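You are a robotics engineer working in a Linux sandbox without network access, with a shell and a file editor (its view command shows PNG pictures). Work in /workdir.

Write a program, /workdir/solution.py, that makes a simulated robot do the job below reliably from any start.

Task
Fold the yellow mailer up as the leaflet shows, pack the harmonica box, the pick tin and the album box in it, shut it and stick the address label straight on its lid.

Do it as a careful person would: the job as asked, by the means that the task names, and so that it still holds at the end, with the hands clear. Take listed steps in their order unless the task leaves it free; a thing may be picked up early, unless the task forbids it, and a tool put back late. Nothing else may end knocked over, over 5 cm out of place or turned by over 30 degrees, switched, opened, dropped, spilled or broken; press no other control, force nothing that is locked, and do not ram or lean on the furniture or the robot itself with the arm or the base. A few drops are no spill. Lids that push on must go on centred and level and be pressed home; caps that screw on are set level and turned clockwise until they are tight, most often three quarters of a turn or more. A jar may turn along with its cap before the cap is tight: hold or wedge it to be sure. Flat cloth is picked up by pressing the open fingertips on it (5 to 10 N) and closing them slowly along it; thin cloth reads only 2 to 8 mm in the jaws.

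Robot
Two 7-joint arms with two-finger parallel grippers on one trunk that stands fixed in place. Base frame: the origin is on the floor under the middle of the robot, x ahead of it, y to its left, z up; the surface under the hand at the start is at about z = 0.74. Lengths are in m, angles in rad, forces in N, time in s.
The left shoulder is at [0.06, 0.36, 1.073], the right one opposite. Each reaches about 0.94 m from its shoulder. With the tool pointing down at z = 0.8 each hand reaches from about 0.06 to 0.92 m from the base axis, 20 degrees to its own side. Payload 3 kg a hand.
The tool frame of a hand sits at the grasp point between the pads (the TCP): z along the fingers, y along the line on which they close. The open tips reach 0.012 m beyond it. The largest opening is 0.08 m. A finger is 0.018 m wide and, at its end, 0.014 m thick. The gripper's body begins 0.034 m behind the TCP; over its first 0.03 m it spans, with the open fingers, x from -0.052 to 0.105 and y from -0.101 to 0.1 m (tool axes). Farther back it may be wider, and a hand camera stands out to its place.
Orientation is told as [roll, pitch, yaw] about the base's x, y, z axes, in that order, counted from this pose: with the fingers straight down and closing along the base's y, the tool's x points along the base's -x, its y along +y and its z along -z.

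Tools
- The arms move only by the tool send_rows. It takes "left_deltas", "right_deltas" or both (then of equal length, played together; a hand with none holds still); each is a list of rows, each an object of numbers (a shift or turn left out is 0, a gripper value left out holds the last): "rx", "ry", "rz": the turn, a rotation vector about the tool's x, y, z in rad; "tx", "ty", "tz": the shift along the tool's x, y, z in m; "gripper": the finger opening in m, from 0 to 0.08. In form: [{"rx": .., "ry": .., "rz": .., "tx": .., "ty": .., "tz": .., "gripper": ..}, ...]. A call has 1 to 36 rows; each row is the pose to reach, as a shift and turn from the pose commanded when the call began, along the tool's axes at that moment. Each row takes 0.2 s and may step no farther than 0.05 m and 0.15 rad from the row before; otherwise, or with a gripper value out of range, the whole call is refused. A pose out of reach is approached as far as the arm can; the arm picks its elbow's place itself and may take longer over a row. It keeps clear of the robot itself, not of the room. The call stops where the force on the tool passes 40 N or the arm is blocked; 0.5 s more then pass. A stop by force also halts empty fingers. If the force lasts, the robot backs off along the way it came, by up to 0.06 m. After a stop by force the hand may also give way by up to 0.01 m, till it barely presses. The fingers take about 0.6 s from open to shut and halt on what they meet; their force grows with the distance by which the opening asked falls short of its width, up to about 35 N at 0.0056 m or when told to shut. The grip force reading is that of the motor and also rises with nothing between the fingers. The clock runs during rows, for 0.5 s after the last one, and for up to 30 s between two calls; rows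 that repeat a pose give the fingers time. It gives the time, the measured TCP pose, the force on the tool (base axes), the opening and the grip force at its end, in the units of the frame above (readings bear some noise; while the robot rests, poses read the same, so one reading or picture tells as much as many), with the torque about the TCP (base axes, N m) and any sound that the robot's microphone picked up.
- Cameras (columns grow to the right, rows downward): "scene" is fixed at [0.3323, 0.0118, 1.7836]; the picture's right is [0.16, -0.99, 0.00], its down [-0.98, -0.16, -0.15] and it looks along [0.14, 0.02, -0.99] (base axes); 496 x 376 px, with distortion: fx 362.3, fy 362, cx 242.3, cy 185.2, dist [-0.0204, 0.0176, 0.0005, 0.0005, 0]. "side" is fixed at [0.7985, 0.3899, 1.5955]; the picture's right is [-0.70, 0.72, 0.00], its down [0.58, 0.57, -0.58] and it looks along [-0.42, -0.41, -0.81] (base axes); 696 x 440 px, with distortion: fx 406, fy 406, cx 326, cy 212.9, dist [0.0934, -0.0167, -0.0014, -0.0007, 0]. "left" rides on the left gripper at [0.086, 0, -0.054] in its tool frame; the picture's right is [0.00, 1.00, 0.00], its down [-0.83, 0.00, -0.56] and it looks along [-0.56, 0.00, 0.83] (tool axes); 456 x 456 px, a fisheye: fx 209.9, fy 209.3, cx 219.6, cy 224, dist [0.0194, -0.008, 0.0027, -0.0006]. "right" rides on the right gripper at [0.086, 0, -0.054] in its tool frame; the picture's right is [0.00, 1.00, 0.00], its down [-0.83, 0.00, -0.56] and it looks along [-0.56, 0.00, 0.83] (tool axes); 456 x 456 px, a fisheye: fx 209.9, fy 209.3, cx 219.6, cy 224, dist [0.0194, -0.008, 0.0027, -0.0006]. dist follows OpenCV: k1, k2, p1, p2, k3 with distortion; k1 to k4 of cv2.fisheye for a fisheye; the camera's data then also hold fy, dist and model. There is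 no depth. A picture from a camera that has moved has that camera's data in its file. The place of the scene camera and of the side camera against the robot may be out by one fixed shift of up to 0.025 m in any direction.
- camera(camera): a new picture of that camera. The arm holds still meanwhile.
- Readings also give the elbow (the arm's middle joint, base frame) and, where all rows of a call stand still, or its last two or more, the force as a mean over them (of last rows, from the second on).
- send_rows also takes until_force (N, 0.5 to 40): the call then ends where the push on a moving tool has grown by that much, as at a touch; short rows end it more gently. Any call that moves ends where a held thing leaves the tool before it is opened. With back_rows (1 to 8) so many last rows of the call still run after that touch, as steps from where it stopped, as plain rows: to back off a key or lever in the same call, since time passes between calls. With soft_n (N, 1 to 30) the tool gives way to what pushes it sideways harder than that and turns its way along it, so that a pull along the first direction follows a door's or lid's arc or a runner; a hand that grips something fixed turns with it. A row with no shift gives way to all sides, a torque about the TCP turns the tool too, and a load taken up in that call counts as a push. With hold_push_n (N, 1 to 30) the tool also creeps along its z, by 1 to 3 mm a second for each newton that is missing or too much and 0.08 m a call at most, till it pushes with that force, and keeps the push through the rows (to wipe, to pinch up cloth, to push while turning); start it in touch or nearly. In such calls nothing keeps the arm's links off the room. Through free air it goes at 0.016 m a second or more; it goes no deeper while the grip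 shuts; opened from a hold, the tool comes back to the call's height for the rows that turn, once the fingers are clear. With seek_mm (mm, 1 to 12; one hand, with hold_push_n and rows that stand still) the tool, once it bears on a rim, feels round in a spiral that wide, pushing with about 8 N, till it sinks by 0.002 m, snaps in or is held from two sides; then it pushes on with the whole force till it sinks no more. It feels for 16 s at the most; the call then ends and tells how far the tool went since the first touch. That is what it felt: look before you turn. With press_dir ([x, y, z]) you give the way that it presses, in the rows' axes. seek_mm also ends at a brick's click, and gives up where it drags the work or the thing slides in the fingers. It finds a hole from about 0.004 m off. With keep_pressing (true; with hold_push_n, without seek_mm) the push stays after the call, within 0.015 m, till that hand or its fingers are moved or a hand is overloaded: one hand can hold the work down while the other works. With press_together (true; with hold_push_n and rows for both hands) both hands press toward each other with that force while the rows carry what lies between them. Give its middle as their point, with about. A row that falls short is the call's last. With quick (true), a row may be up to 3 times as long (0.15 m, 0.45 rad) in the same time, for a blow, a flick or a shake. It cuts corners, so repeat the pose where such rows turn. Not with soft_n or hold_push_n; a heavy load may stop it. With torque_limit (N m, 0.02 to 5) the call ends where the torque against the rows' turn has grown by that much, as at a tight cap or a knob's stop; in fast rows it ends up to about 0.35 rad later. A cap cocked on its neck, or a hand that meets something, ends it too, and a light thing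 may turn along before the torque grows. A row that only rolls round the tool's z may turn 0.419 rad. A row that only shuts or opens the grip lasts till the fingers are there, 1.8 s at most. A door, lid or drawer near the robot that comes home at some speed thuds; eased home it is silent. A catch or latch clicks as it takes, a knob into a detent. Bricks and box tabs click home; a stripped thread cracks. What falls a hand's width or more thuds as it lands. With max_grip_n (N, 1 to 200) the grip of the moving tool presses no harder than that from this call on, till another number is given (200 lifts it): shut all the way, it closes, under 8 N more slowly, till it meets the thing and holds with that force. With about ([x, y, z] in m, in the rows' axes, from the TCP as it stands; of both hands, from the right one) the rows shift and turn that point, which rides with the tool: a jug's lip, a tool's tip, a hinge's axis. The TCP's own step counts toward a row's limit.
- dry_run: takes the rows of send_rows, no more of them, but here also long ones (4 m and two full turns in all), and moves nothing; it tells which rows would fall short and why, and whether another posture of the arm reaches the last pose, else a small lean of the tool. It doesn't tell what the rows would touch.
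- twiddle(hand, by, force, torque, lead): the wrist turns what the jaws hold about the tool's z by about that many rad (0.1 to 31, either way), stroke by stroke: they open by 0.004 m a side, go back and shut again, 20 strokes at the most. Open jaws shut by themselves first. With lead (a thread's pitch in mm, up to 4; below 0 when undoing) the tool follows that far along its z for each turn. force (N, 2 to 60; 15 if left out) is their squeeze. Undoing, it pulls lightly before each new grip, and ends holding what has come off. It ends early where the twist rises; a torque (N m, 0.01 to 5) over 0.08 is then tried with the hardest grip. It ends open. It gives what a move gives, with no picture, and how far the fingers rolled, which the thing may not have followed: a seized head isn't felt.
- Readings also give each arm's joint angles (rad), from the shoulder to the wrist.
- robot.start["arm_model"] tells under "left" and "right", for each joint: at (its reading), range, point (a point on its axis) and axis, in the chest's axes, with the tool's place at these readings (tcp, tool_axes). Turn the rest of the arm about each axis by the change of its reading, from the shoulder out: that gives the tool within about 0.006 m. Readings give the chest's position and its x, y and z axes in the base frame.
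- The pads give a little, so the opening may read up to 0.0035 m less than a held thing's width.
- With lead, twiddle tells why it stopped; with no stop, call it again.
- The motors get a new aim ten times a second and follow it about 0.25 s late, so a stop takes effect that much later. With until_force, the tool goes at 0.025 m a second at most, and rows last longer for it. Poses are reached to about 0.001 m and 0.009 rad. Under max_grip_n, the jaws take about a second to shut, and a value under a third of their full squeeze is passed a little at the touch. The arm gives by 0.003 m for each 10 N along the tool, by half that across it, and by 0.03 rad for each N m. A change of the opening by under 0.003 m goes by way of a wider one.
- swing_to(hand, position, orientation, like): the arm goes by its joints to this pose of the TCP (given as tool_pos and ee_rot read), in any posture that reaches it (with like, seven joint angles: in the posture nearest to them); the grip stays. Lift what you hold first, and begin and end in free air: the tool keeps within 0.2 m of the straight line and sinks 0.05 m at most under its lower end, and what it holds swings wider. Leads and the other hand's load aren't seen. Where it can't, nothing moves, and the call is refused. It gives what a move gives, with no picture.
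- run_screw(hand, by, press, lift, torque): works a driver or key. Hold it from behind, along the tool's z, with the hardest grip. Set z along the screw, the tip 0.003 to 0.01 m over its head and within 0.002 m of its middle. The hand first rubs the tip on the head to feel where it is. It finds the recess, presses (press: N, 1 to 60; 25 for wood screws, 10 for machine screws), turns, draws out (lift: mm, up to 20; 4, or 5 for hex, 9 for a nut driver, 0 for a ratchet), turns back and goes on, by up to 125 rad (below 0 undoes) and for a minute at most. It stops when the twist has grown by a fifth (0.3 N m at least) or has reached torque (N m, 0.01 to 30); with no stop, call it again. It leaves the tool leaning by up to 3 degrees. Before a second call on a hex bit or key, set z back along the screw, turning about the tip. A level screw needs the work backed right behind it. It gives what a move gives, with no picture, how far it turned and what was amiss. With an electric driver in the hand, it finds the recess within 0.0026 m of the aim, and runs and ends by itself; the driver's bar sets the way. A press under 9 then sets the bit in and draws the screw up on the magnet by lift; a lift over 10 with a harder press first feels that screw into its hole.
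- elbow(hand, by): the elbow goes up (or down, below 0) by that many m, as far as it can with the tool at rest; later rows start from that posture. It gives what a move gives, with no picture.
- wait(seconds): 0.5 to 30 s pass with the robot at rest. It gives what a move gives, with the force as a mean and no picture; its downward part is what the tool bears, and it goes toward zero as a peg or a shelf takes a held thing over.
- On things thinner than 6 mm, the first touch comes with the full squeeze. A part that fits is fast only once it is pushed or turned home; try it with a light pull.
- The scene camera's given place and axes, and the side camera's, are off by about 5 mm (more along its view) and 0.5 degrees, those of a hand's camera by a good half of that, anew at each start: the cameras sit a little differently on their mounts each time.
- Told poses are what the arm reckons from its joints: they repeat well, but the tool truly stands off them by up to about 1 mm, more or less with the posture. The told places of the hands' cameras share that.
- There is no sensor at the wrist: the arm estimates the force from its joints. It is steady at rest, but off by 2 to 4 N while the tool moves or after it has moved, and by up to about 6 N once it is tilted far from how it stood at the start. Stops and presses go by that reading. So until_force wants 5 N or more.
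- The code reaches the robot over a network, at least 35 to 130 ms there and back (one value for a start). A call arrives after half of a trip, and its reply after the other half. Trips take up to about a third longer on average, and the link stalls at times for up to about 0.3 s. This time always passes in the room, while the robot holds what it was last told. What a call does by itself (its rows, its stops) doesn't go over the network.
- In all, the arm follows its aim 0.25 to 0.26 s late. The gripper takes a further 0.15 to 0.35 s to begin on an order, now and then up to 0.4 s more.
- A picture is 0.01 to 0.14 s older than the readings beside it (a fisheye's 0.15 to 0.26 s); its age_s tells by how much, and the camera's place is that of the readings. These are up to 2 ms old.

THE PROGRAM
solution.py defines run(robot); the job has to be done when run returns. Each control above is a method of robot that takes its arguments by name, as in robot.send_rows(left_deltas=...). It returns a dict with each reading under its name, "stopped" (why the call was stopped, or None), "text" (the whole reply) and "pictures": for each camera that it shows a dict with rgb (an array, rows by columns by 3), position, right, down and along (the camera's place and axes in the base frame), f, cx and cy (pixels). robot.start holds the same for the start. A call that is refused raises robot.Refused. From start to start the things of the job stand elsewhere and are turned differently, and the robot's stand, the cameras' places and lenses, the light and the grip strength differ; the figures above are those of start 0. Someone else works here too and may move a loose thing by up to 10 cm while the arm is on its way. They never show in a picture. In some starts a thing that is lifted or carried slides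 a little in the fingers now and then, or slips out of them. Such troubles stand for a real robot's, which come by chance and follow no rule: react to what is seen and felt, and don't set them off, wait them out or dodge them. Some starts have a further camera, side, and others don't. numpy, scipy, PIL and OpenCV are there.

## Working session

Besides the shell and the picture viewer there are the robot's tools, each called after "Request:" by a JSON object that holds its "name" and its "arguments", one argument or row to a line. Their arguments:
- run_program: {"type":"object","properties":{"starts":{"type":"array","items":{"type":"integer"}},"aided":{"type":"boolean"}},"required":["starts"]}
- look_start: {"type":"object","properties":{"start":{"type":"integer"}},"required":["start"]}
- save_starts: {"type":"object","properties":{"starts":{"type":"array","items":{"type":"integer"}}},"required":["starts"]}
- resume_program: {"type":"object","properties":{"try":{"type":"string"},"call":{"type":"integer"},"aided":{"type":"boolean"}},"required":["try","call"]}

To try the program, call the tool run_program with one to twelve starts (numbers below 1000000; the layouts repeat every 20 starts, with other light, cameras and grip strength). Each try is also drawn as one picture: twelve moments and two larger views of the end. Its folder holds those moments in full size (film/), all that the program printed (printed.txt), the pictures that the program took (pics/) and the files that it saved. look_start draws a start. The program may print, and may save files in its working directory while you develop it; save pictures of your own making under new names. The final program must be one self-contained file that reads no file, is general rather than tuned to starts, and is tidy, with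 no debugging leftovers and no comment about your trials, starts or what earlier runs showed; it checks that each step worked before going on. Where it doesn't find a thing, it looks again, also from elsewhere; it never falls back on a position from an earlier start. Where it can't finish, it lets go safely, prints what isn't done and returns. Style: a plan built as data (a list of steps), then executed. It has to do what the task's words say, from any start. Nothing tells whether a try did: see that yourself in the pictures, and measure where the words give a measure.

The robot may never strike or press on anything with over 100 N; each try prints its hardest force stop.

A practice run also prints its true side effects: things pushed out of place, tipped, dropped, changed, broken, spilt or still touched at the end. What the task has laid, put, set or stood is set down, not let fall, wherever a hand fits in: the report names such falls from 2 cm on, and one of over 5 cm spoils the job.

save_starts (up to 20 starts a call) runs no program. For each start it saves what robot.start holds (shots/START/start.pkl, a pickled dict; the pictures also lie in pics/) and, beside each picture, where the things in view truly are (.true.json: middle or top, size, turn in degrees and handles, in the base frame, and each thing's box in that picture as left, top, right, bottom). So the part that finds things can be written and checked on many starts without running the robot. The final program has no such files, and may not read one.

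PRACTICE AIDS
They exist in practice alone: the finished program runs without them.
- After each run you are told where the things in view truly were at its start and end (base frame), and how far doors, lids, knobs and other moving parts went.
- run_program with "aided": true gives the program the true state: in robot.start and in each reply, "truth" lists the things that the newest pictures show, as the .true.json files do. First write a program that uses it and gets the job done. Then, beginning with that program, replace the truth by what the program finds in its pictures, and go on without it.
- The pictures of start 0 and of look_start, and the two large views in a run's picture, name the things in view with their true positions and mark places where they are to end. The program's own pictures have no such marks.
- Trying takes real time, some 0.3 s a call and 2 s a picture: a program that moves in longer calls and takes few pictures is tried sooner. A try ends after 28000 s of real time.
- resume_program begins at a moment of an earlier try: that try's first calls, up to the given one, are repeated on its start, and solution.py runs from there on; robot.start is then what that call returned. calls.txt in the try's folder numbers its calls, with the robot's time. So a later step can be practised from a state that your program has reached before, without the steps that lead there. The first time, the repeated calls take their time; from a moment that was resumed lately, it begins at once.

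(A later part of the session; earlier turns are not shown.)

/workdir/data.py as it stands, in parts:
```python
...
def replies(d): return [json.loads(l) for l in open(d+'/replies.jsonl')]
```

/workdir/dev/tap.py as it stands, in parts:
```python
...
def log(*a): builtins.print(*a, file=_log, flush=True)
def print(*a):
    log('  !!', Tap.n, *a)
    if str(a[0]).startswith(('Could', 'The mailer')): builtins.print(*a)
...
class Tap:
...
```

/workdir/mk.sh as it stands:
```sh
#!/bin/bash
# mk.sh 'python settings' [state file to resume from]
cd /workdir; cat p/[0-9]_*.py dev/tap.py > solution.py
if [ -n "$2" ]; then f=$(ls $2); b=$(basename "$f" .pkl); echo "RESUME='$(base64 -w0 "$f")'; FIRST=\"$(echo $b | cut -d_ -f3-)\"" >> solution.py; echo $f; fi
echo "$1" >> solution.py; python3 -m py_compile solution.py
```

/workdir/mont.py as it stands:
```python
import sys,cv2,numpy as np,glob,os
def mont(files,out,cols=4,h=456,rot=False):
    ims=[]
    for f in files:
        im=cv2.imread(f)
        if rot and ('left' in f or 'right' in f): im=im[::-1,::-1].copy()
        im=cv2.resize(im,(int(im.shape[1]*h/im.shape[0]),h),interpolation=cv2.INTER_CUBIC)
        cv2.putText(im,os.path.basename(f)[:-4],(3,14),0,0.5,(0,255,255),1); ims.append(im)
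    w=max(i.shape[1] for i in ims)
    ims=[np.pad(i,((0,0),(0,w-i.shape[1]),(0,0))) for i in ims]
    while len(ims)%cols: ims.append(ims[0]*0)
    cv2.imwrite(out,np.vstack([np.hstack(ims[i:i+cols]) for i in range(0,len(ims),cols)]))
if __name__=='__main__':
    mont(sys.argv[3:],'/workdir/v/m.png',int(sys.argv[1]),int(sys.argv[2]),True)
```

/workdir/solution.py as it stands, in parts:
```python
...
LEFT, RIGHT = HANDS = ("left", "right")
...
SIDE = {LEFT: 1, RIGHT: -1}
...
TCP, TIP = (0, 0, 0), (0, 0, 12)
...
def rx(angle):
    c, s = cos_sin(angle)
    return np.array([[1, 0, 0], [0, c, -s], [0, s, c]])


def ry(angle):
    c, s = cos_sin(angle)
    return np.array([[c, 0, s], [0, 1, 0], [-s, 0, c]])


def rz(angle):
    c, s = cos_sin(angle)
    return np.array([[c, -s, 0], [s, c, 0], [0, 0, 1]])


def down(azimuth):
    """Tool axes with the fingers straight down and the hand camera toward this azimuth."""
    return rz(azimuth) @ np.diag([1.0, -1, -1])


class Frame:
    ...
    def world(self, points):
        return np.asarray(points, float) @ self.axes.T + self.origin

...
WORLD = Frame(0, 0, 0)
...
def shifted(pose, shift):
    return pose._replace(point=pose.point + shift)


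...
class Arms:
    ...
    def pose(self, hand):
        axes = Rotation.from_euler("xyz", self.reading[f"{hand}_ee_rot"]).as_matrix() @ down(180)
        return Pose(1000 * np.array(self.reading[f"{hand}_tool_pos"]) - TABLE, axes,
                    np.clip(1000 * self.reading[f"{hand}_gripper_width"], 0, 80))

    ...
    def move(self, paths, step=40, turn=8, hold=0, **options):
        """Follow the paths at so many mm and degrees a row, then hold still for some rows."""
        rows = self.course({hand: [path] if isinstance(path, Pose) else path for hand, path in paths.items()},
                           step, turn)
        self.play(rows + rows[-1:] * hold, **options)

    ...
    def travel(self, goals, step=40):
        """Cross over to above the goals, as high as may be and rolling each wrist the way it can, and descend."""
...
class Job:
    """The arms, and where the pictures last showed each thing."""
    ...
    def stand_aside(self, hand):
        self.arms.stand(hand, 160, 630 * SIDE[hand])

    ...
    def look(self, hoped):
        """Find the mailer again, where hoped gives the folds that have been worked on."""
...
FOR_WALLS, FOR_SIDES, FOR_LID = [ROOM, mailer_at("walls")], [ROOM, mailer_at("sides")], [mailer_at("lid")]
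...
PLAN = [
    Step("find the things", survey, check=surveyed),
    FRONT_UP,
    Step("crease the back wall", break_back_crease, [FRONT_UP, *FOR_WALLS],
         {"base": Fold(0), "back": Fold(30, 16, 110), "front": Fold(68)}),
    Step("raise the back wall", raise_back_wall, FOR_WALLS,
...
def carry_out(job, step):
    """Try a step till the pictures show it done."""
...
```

View /workdir/runs/044_start616/film.png

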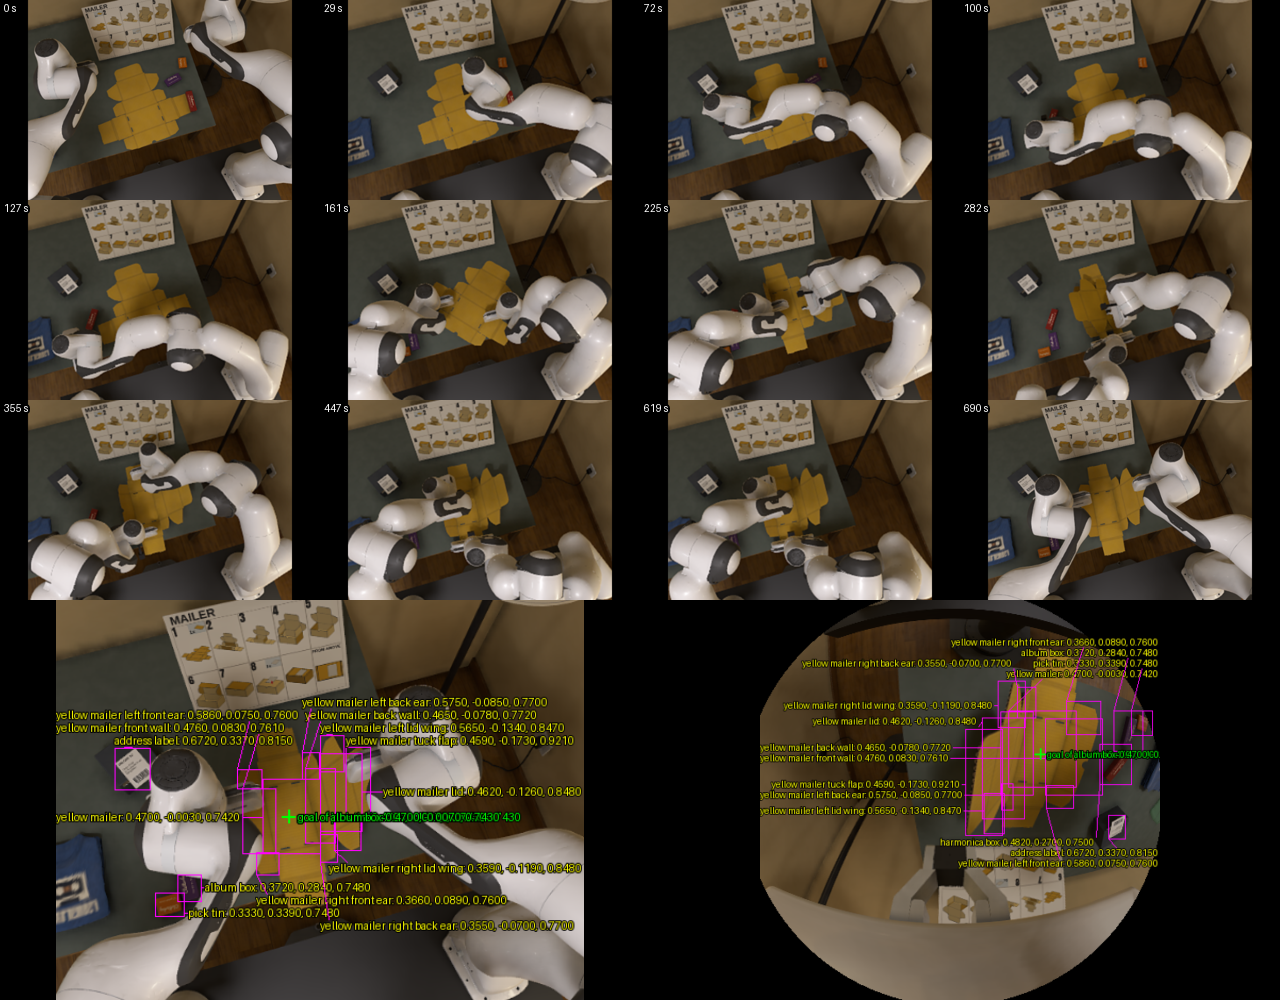

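```bash
cd /workdir && cat vis.py | head -40; cat fa.py; cat rd.py
```

```text
"offline access to the program parts + recorded pictures"
import glob,sys,types,numpy as np,cv2,json,os
sys.path.insert(0,'/workdir'); import data
S=types.ModuleType('S'); src=''.join(open(f).read() for f in sorted(glob.glob('/workdir/p/[0-9]_*.py'))); open('/tmp/w/S.py','w').write(src); exec(compile(src,'/tmp/w/S.py','exec'),S.__dict__)
np.set_printoptions(precision=2,suppress=True,linewidth=200)
def tool(r,h): return S.Pose(np.array(r[h+'_tool_pos'])*1000-S.TABLE,S.Rotation.from_euler('xyz',r[h+'_ee_rot']).as_matrix()@S.down(180),r[h+'_gripper_width']*1000)
def views(d,mounts=None):
    F=data.files(d); V=[]; last=None; k=0
    for r in data.replies(d):
        if 'left_tool_pos' in r: last=r
        elif 'taken' in r and last:
            f=F[k]; k+=1; h=f[:-4].split('_')[-1]
            if h in S.HANDS:
                v=S.View(h,data.load(f),tool(last,h),mounts[h] if mounts else np.zeros(6)); v.file=f; v.truth={t['name']:t for t in r.get('truth',[])}; V.append(v)
    return V
def true(t): return dict(x=t['centre'][0]*1000,y=t['centre'][1]*1000,yaw=t['yaw'])
def diff(a,b,p=360): return np.array([a['x']-b['x'],a['y']-b['y'],S.wrap(a['yaw']-b['yaw'],p)])
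def draw(v,shape=None,state=None,sc=2,gain=1.4):
    im=cv2.resize(np.clip(v.lens['rgb'][:,:,::-1]*gain*(0.5+0.5*v.valid[...,None]),0,255).astype(np.uint8),None,fx=sc,fy=sc,interpolation=cv2.INTER_CUBIC)
    if shape:
        m=S.match_edges(v,shape,state,2.5); rim=np.vstack(shape.rims(state)); e=S.misses(m,rim)
        for p,ok in zip(v.project(rim[m.index]+m.offset),(abs(e)<1.5)&(m.strength>.5)): cv2.circle(im,tuple(np.round(((p+.5)*sc-.5)*16).astype(int)),20,(255,255,0) if ok else (255,0,255),-1,shift=4)
    return im[::-1,::-1].copy()
def sheet(ims,cols,tags=None):
    ims=list(ims)
    for i,t in enumerate(tags or []): cv2.putText(ims[i],str(t),(3,14),0,.5,(0,255,255))
    while len(ims)%cols: ims.append(ims[0]*0)
    cv2.imwrite('/workdir/v/m.png',np.vstack([np.hstack(ims[i:i+cols]) for i in range(0,len(ims),cols)]))
def looks(d):
    "recorded looks of a run with their views"
    R={r['n']:r for r in data.replies(d)}; F=data.files(d); k=0; last=None; P={}
    for n,r in R.items():
        if 'left_tool_pos' in r: last=r
        for h in r['shown']: P[n]=(h,F[k],last); k+=1
    L=[json.loads(l) for l in open(d+'/looks.jsonl')]
    for l in L: l['views']=(lambda l=l:[S.View(P[n][0],data.load(P[n][1]),tool(P[n][2],P[n][0]),np.array(l['mounts'][P[n][0]])) for n in P if l['n0']<n<=l['n'] and P[n][0] in S.HANDS])
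    return {l['n']:l for l in L}
def crop(v,p,half=70,sc=4,shape=None,state=None):
    im=draw(v,shape,state,sc)[::-1,::-1]; c=(v.project(np.array(p,float))*sc).astype(int); im=cv2.copyMakeBorder(im,*[half*sc]*4,0)
    return im[c[1]:c[1]+2*half*sc,c[0]:c[0]+2*half*sc][::-1,::-1].copy()
"fa.py run from to : true fold angles per call"
import sys, json
d='runs/'+sys.argv[1]; a,b=int(sys.argv[2]),int(sys.argv[3]); old={}
def short(n): return ''.join(w[0] for w in n.split()[2:])
for l in open(d+'/replies.jsonl'):
    r=json.loads(l)
    if 'truth' not in r: continue
    s={}
    for t in r['truth']:
        if t['name']=='yellow mailer': s.update(x=t['centre'][0]*1000,y=t['centre'][1]*1000,yaw=t['yaw'])
        elif t['name'].startswith('yellow mailer') and 'now' in t: s[short(t['name'])]=t['now']
    ch={k:v for k,v in s.items() if abs(v-old.get(k,0))>0.9}
    if a<=r['n']<=b:
        old.update(ch); print(r['n'],r['at'].split(':')[1],' '.join('%s=%.0f'%kv for kv in ch.items()), r['heard'] or '')
"rd.py run from to [x y yaw] : fingertip readings"
import sys; from vis import *
d='runs/'+sys.argv[1]; F=S.Frame(*map(float,sys.argv[4:7])) if len(sys.argv)>4 else S.WORLD
np.set_printoptions(precision=1); old={}
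for r in data.replies(d):
    if int(sys.argv[2])<=r['n']<=int(sys.argv[3]) and 'left_tool_pos' in r:
        o=''
        for h in S.HANDS:
            t=tool(r,h); s='%s%s g%.1f F%s '%(h[0],F.local(t.point+12*t.axes[:,2]),t.opening,np.round(np.array(r[h+'_ft_force'])@F.axes).astype(int))
            if h not in old or np.abs(old[h]-np.r_[t.point,t.opening]).max()>.3: o+=s
            old[h]=np.r_[t.point,t.opening]
        print(r['n'],r['at'],'t%.0f'%r['time_s'],' '.join(o.split()),'STOP' if r['stopped'] else '',r['heard'] or '')
```

```bash
cd /workdir && python3 mont.py 4 380 runs/044_start616/pics/{110_left,130_left,151_left,168_left,111_right,131_right,152_right,169_right}.png
```

```text
(no output)
```

View /workdir/v/m.png

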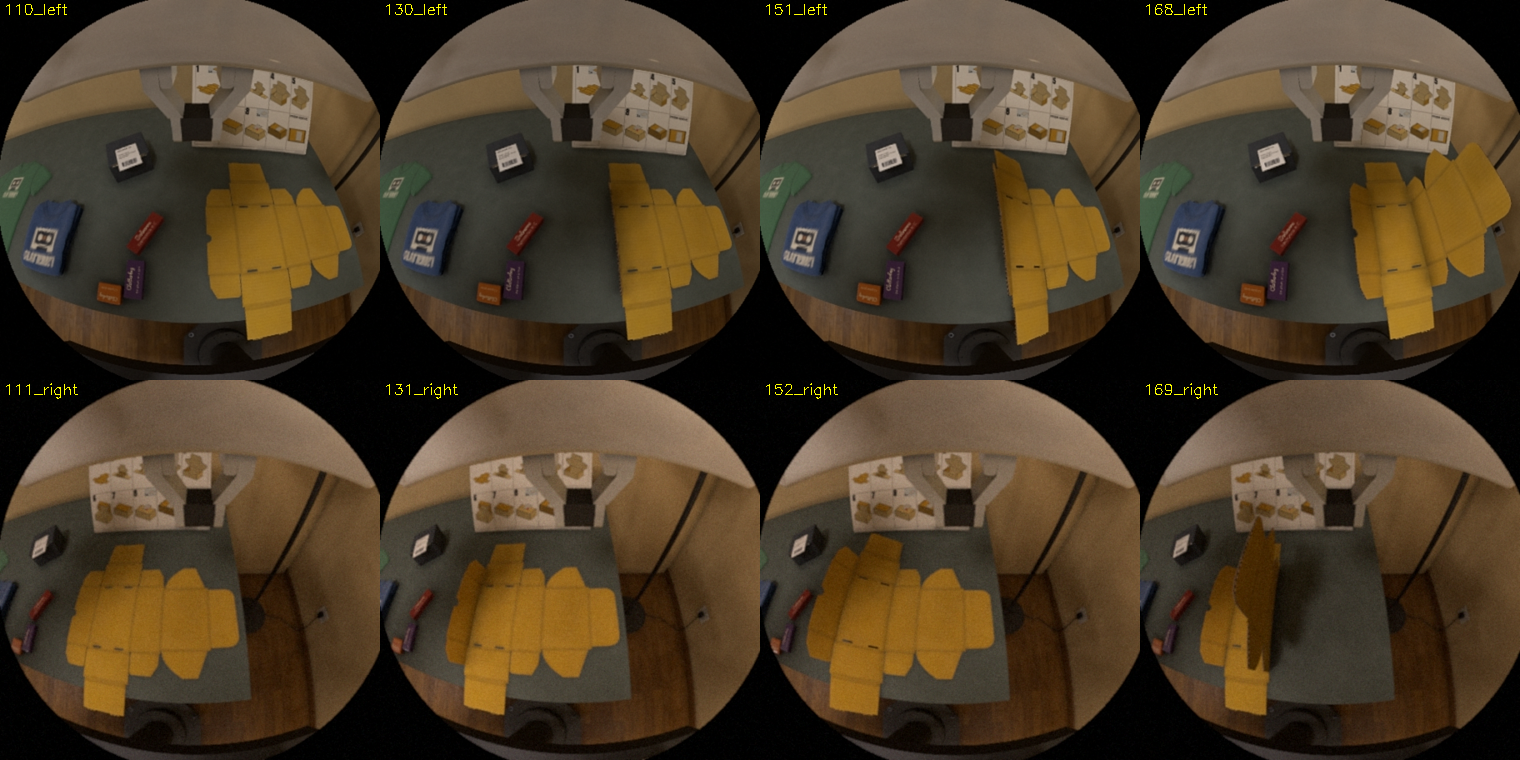

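```bash
cd /workdir && cat > fs.py <<'E'
"fs.py glob [func...] : force statistics per source line"
import sys,glob,json,collections,numpy as np
D=collections.OrderedDict()
for d in sorted(glob.glob('runs/'+sys.argv[1])):
    src=open(d+'/solution.py').read().split('\n')
    for l in open(d+'/replies.jsonl'):
        r=json.loads(l)
        if 'left_ft_force' in r:
            D.setdefault((r['at'].split(':')[0],src[int(r['at'].split(':')[1])-1].strip()[:70]),[]).append((np.linalg.norm(r['left_ft_force']),np.linalg.norm(r['right_ft_force']),'limit' in (r['stopped'] or '')))
for (f,s),v in D.items():
    v=np.array(v)
    if v[:,2].any() or v[:,:2].max()>22: print('%-18s %-70s n%d stops %d L %d/%d R %d/%d'%(f,s,len(v),v[:,2].sum(),np.median(v[:,0]),v[:,0].max(),np.median(v[:,1]),v[:,1].max()))
E
python3 fs.py '0[34][07]_start[345]*'
```

```text
slide_blank        arms.move({hand: finger(frames[0], hand, 9, -1.5) for hand in HANDS},  n41 stops 6 L 5/9 R 5/10
raise_front_wall   arms.move({LEFT: [under(10, 9, 8, 9, 3), under(16, 11, 18, 9, 2), unde n24 stops 1 L 13/16 R 19/23
raise_front_wall   arms.move({LEFT: [under(40, 18, 25, 5, -1), under(60, 20, 25, 0, -1)]  n23 stops 3 L 4/6 R 18/24
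raise_front_wall   arms.move({LEFT: [on_front(box, angle) for angle in (110, 85, 60)] + [ n20 stops 4 L 1/3 R 16/21
break_back_crease  arms.move({RIGHT: holder(88, -3)}, 2)                                  n21 stops 0 L 2/4 R 23/28
break_back_crease  arms.move({LEFT: [pinch(angle) for angle in np.linspace(0, 72, 8)]}, 8 n21 stops 0 L 5/9 R 23/27
break_back_crease  arms.wait(4)                                                           n42 stops 0 L 3/9 R 11/27
break_back_crease  arms.move({LEFT: [pinch(angle) for angle in (60, 48, 35)]}, 10)        n21 stops 0 L 2/4 R 23/27
break_back_crease  arms.grip(LEFT, 60)                                                    n21 stops 1 L 1/2 R 2/5
hold_side_chain    arms.move({hand: holder(-3)}, 2)                                       n42 stops 0 L 9/21 R 11/24
raise_back_wall    arms.move({RIGHT: [behind(15, 290, 70), behind(13, 240, 72)]}, 25)     n21 stops 0 L 18/22 R 3/6
raise_back_wall    arms.move({RIGHT: [behind(25, 205, 75), behind(42, 172, 78), behind(60 n21 stops 0 L 17/22 R 3/6
square_front_wall  arms.move({LEFT: push(45, height=72)}, 25)                             n21 stops 0 L 1/3 R 20/23
square_front_wall  arms.move({LEFT: [push(angle, height=58) for angle in (60, 80, 100, 12 n21 stops 0 L 4/5 R 19/24
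square_front_wall  arms.move({LEFT: [push(145, 15), push(160, 15)]}, 1.2)                 n21 stops 0 L 23/26 R 19/23
square_front_wall  arms.wait(SET_TIME + 1)                                                n21 stops 0 L 8/11 R 19/23
square_front_wall  arms.move({LEFT: [push(angle, 20) for angle in (140, 120, 100, 80, 65) n21 stops 0 L 2/2 R 19/23
press              arms.move({hand: over(84, height)}, 0.7, hold=5)                       n310 stops 2 L 21/34 R 2/33
roll_side          arms.move({hand: over(84, 17)}, 1, hold=8)                             n72 stops 1 L 24/28 R 2/32
press_label        arms.move({RIGHT: presser(place, y, -6.5 + y / 20)}, 1.2, hold=3)      n48 stops 0 L 1/3 R 13/25
```

```bash
cd /workdir; for r in runs/040_start5*/ runs/037_start*/; do n=$(grep -E "^ +[0-9]+ (slide_blank|raise_front)" $r/log.txt | grep limit | awk '{print $1}'); for k in $n; do echo $r; python3 rd.py $(basename $r) $((k-1)) $((k+1)); done; done 2>&1 | cut -c1-170
```

```text
runs/040_start501/
109 raise_front_wall:994 t230 l[475.1 24.1 41.8] g40.0 F[-2 4 3] r[477.3 -46.7 5.5] g70.6 F[ 1 -8 15]  
110 raise_front_wall:995 t232 l[473.3 89.6 48.9] g40.0 F[0 0 1] r[476.4 -45.9 5.8] g70.6 F[0 0 0] STOP 
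111 let_go:1631 t234 l[473.4 116.5 102.3] g40.0 F[-1 -1 0] r[476.7 -45.9 5.9] g70.4 F[ 0 -1 1]  
runs/040_start504/
97 slide_blank:955 t183 l[300.8 125.1 8.9] g0.0 F[-1 1 1] r[ 521.8 -156.1 8.3] g0.0 F[-1 -2 2]  
98 slide_blank:956 t187 l[301.2 125.5 0.4] g0.0 F[-1 1 1] r[ 521.9 -156.3 0.4] g0.0 F[0 0 2] STOP 
99 let_go:1631 t189 l[301.9 125.3 60.1] g0.0 F[-1 2 -1]  
runs/040_start508/
78 slide_blank:955 t145 l[292.1 151.7 8. ] g0.0 F[-1 0 -1] r[ 517.5 -127.6 8.3] g0.0 F[ 2 1 -1]  
79 slide_blank:956 t150 l[291.7 152.1 0.4] g8.3 F[-1 1 0] r[ 517.7 -127.6 0.3] g0.0 F[1 1 1] STOP 
80 let_go:1630 t152 l[292.1 152.2 0.5] g30.1 F[0 0 1]  
runs/040_start510/
96 raise_front_wall:994 t200 l[ 529.1 -118.7 41.2] g39.9 F[0 2 0] r[ 530.5 -190.5 6.5] g69.7 F[-2 -7 15]  
97 raise_front_wall:995 t202 l[528.9 -93. 51.5] g39.9 F[ 1 -1 -2] r[ 530.4 -189.4 6.9] g69.7 F[-1 0 1] STOP 
98 let_go:1631 t204 l[528.7 -66. 105. ] g39.9 F[ 0 -2 -1]  
runs/040_start514/
90 slide_blank:955 t170 l[467.9 157.3 9.1] g0.0 F[ 0 -2 -2] r[ 565.1 -192.3 8.9] g0.0 F[-1 -2 1]  
91 slide_blank:956 t174 l[467.5 157.4 0.3] g5.5 F[ 1 -1 0] r[ 564.8 -192.5 1.3] g0.0 F[-2 0 1] STOP 
92 let_go:1631 t176 l[467.5 157.3 0.2] g0.0 F[ 1 -2 0] r[ 564.6 -193. 61.3] g0.0 F[-1 -1 1]  
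runs/037_start400/
93 slide_blank:946 t182 l[421.5 248.3 8.3] g0.0 F[1 0 0] r[549.3 -90.7 8.3] g0.0 F[ 0 3 -1]  
94 slide_blank:947 t186 l[421.4 248.6 0.6] g14.0 F[ 1 -1 1] r[548.6 -90.8 0.5] g0.0 F[2 1 0] STOP 
95 let_go:1621 t188 l[421.5 248.8 0.6] g29.5 F[0 0 0]  
runs/037_start400/
124 raise_front_wall:985 t253 l[461.2 5.3 41.4] g40.0 F[0 1 1] r[461.4 -66.1 6.4] g69.9 F[ 2 -5 16]  
125 raise_front_wall:986 t255 l[461.2 48.4 52. ] g40.0 F[ 0 1 -1] r[461. -65.1 6.5] g69.9 F[2 0 0] STOP 
126 let_go:1622 t257 l[461.3 74.5 106.3] g40.0 F[ 0 -1 0] r[461.2 -65.5 6.7] g69.9 F[0 1 1]  
runs/037_start402/
96 raise_front_wall:982 t196 l[455.1 -13.5 17.8] g40.3 F[-1 14 0] r[ 455.7 -186.1 6.5] g70.3 F[-4 -7 19]  
97 raise_front_wall:983 t201 l[ 454.7 -113.2 41.1] g39.9 F[0 2 2] r[ 455.5 -186.8 6.7] g70.0 F[-3 0 0] STOP 
98 let_go:1622 t203 l[454. -86.4 94.2] g39.9 F[ 0 -1 0] r[ 455.6 -186.5 6.7] g70.0 F[-1 0 1]  
runs/037_start404/
152 raise_front_wall:982 t301 l[432.4 46.2 19.5] g40.3 F[-2 12 -2] r[ 432.7 -126.7 6.3] g70.0 F[ -2 -10 21]  
153 raise_front_wall:983 t306 l[431.5 -34.5 51.4] g40.0 F[0 2 1] r[ 432.7 -127.3 6.7] g70.0 F[ 1 -2 2] STOP 
154 let_go:1622 t308 l[431.3 -6.8 105.4] g40.0 F[ 0 -2 0] r[ 432.7 -126.9 6.6] g70.0 F[ 1 -2 2]  
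runs/037_start406/
97 slide_blank:946 t190 l[259.9 144.7 8.2] g0.0 F[-1 0 2] r[ 483.8 -134.7 8.6] g0.0 F[0 1 1]  
98 slide_blank:947 t194 l[259.7 144.4 0.5] g0.0 F[-1 1 0] r[ 483.7 -135.1 -0.2] g0.0 F[0 0 0] STOP 
99 let_go:1622 t196 l[259.8 144.2 60.5] g0.0 F[-1 -1 0]  
runs/037_start406/
124 raise_front_wall:981 t256 l[431.7 97.3 5.6] g39.7 F[ 0 10 2] r[432.1 -79.5 5.6] g70.1 F[-4 -7 18]  
125 raise_front_wall:982 t257 l[432.7 97.5 9.7] g40.0 F[ 0 -1 0] r[431.8 -79.2 6. ] g70.1 F[-1 2 2] STOP 
126 let_go:1622 t259 l[422.5 112. 66.8] g40.0 F[ 1 0 -1] r[432.4 -79.9 6. ] g70.1 F[ 0 -1 -1]  
runs/037_start407/
96 raise_front_wall:982 t191 l[476.7 56.2 18.3] g39.9 F[-2 15 -1] r[ 477.1 -117.2 5.9] g70.5 F[ -2 -10 16]  
97 raise_front_wall:983 t193 l[477.1 49.6 24.9] g39.9 F[-1 1 -1] r[ 477.6 -117.2 6.1] g70.5 F[-1 0 1] STOP 
98 let_go:1622 t195 l[470.1 73.7 79.7] g39.9 F[-1 0 -1]  
runs/037_start414/
78 slide_blank:946 t134 l[679.9 155.4 7.8] g0.0 F[0 0 0] r[ 436.5 -107. 7.8] g0.0 F[1 1 0]  
79 slide_blank:947 t138 l[680.2 154.8 0.2] g0.0 F[0 0 1] r[ 435.9 -106.6 0.6] g14.1 F[ 0 2 -2] STOP 
80 let_go:1622 t140 l[679.6 154.7 60.5] g0.0 F[ 0 0 -2] r[ 435.8 -106.6 0.5] g0.0 F[ 0 2 -1]  
runs/037_start416/
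98 raise_front_wall:985 t198 l[479.6 28.6 40.7] g40.0 F[-1 5 -2] r[482.1 -42.6 6.3] g70.0 F[-1 -5 16]  
99 raise_front_wall:986 t199 l[478.9 58.7 52.6] g40.0 F[-1 0 -1] r[481.5 -41.7 6.6] g70.0 F[-1 2 1] STOP 
100 let_go:1622 t201 l[477.7 84.9 105.6] g40.0 F[ 1 0 -2] r[482. -42. 6.6] g70.0 F[-2 3 1]  
```

```bash
cd /workdir && ./mk.sh 'USE_TRUTH=False'; cat >> solution.py <<'E'
def run(robot):
    job = Job(Tap(robot)); arms = job.arms
    R = open('res.txt', 'w')
    def trial(tag, f):
        try: f(); bad = ''
        except Setback as e: bad = str(e)[:40]
        R.write('%s %d %s g %.1f %.1f\n' % (tag, bool(bad), bad, arms.pose(LEFT).opening, arms.pose(RIGHT).opening)); R.flush()
    try:
        for s in [PLAN[0]] + FOR_WALLS: carry_out(job, s)
        box = job.box
        cfg = dict(A=(0, 22, 48, 2, -3, 70), B=(7, 22, 45, 2, -3, 70), C=(0, 22, 48, 0, -3, 70), D=(0, 32, 48, 2, -3, 70), E=(0, 22, 48, 2, -3, 50))
        job.stand_aside(LEFT)
        for k in range(4):
            for tag, (yaw, tilt, y, drag, depth, op) in cfg.items():
                h = lambda z, d=0: box((0, y - d, z), rz(yaw) @ rx(-tilt) @ down(90), (8, 0, 12), op)
                arms.travel({RIGHT: h(12)})
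                L = arms.aim[LEFT]
                def f():
                    arms.move({RIGHT: [h(6), h(-1.8), h(depth), h(depth, drag)]}, 1.5)
                    arms.move({LEFT: [shifted(L, (0, 0, 18)), L]}, 0.5)
                trial(tag, f)
                with suppress(Setback): arms.move({RIGHT: h(12), LEFT: L}, 5)
        job.look({}); box = job.box
        A = dict(a=down(180), b=rx(2.5) @ ry(2.5) @ down(180), c=down(187), d=ry(4) @ down(180))
        for k in range(20):
            for tag, ax in A.items():
                t = lambda z: {hand: WORLD(box.world((-SIDE[hand] * 175 + k * .5, -SIDE[hand] * 100, z)), ax, TIP, 0) for hand in HANDS}
                arms.move(t(4)) if k or tag != 'a' else arms.travel(t(8))
                trial(tag, lambda: arms.move(t(-1.5), 0.5))
                with suppress(Setback): arms.move(t(4), 5)
    except Exception: log(traceback.format_exc())
E
```

```text
(no output)
```

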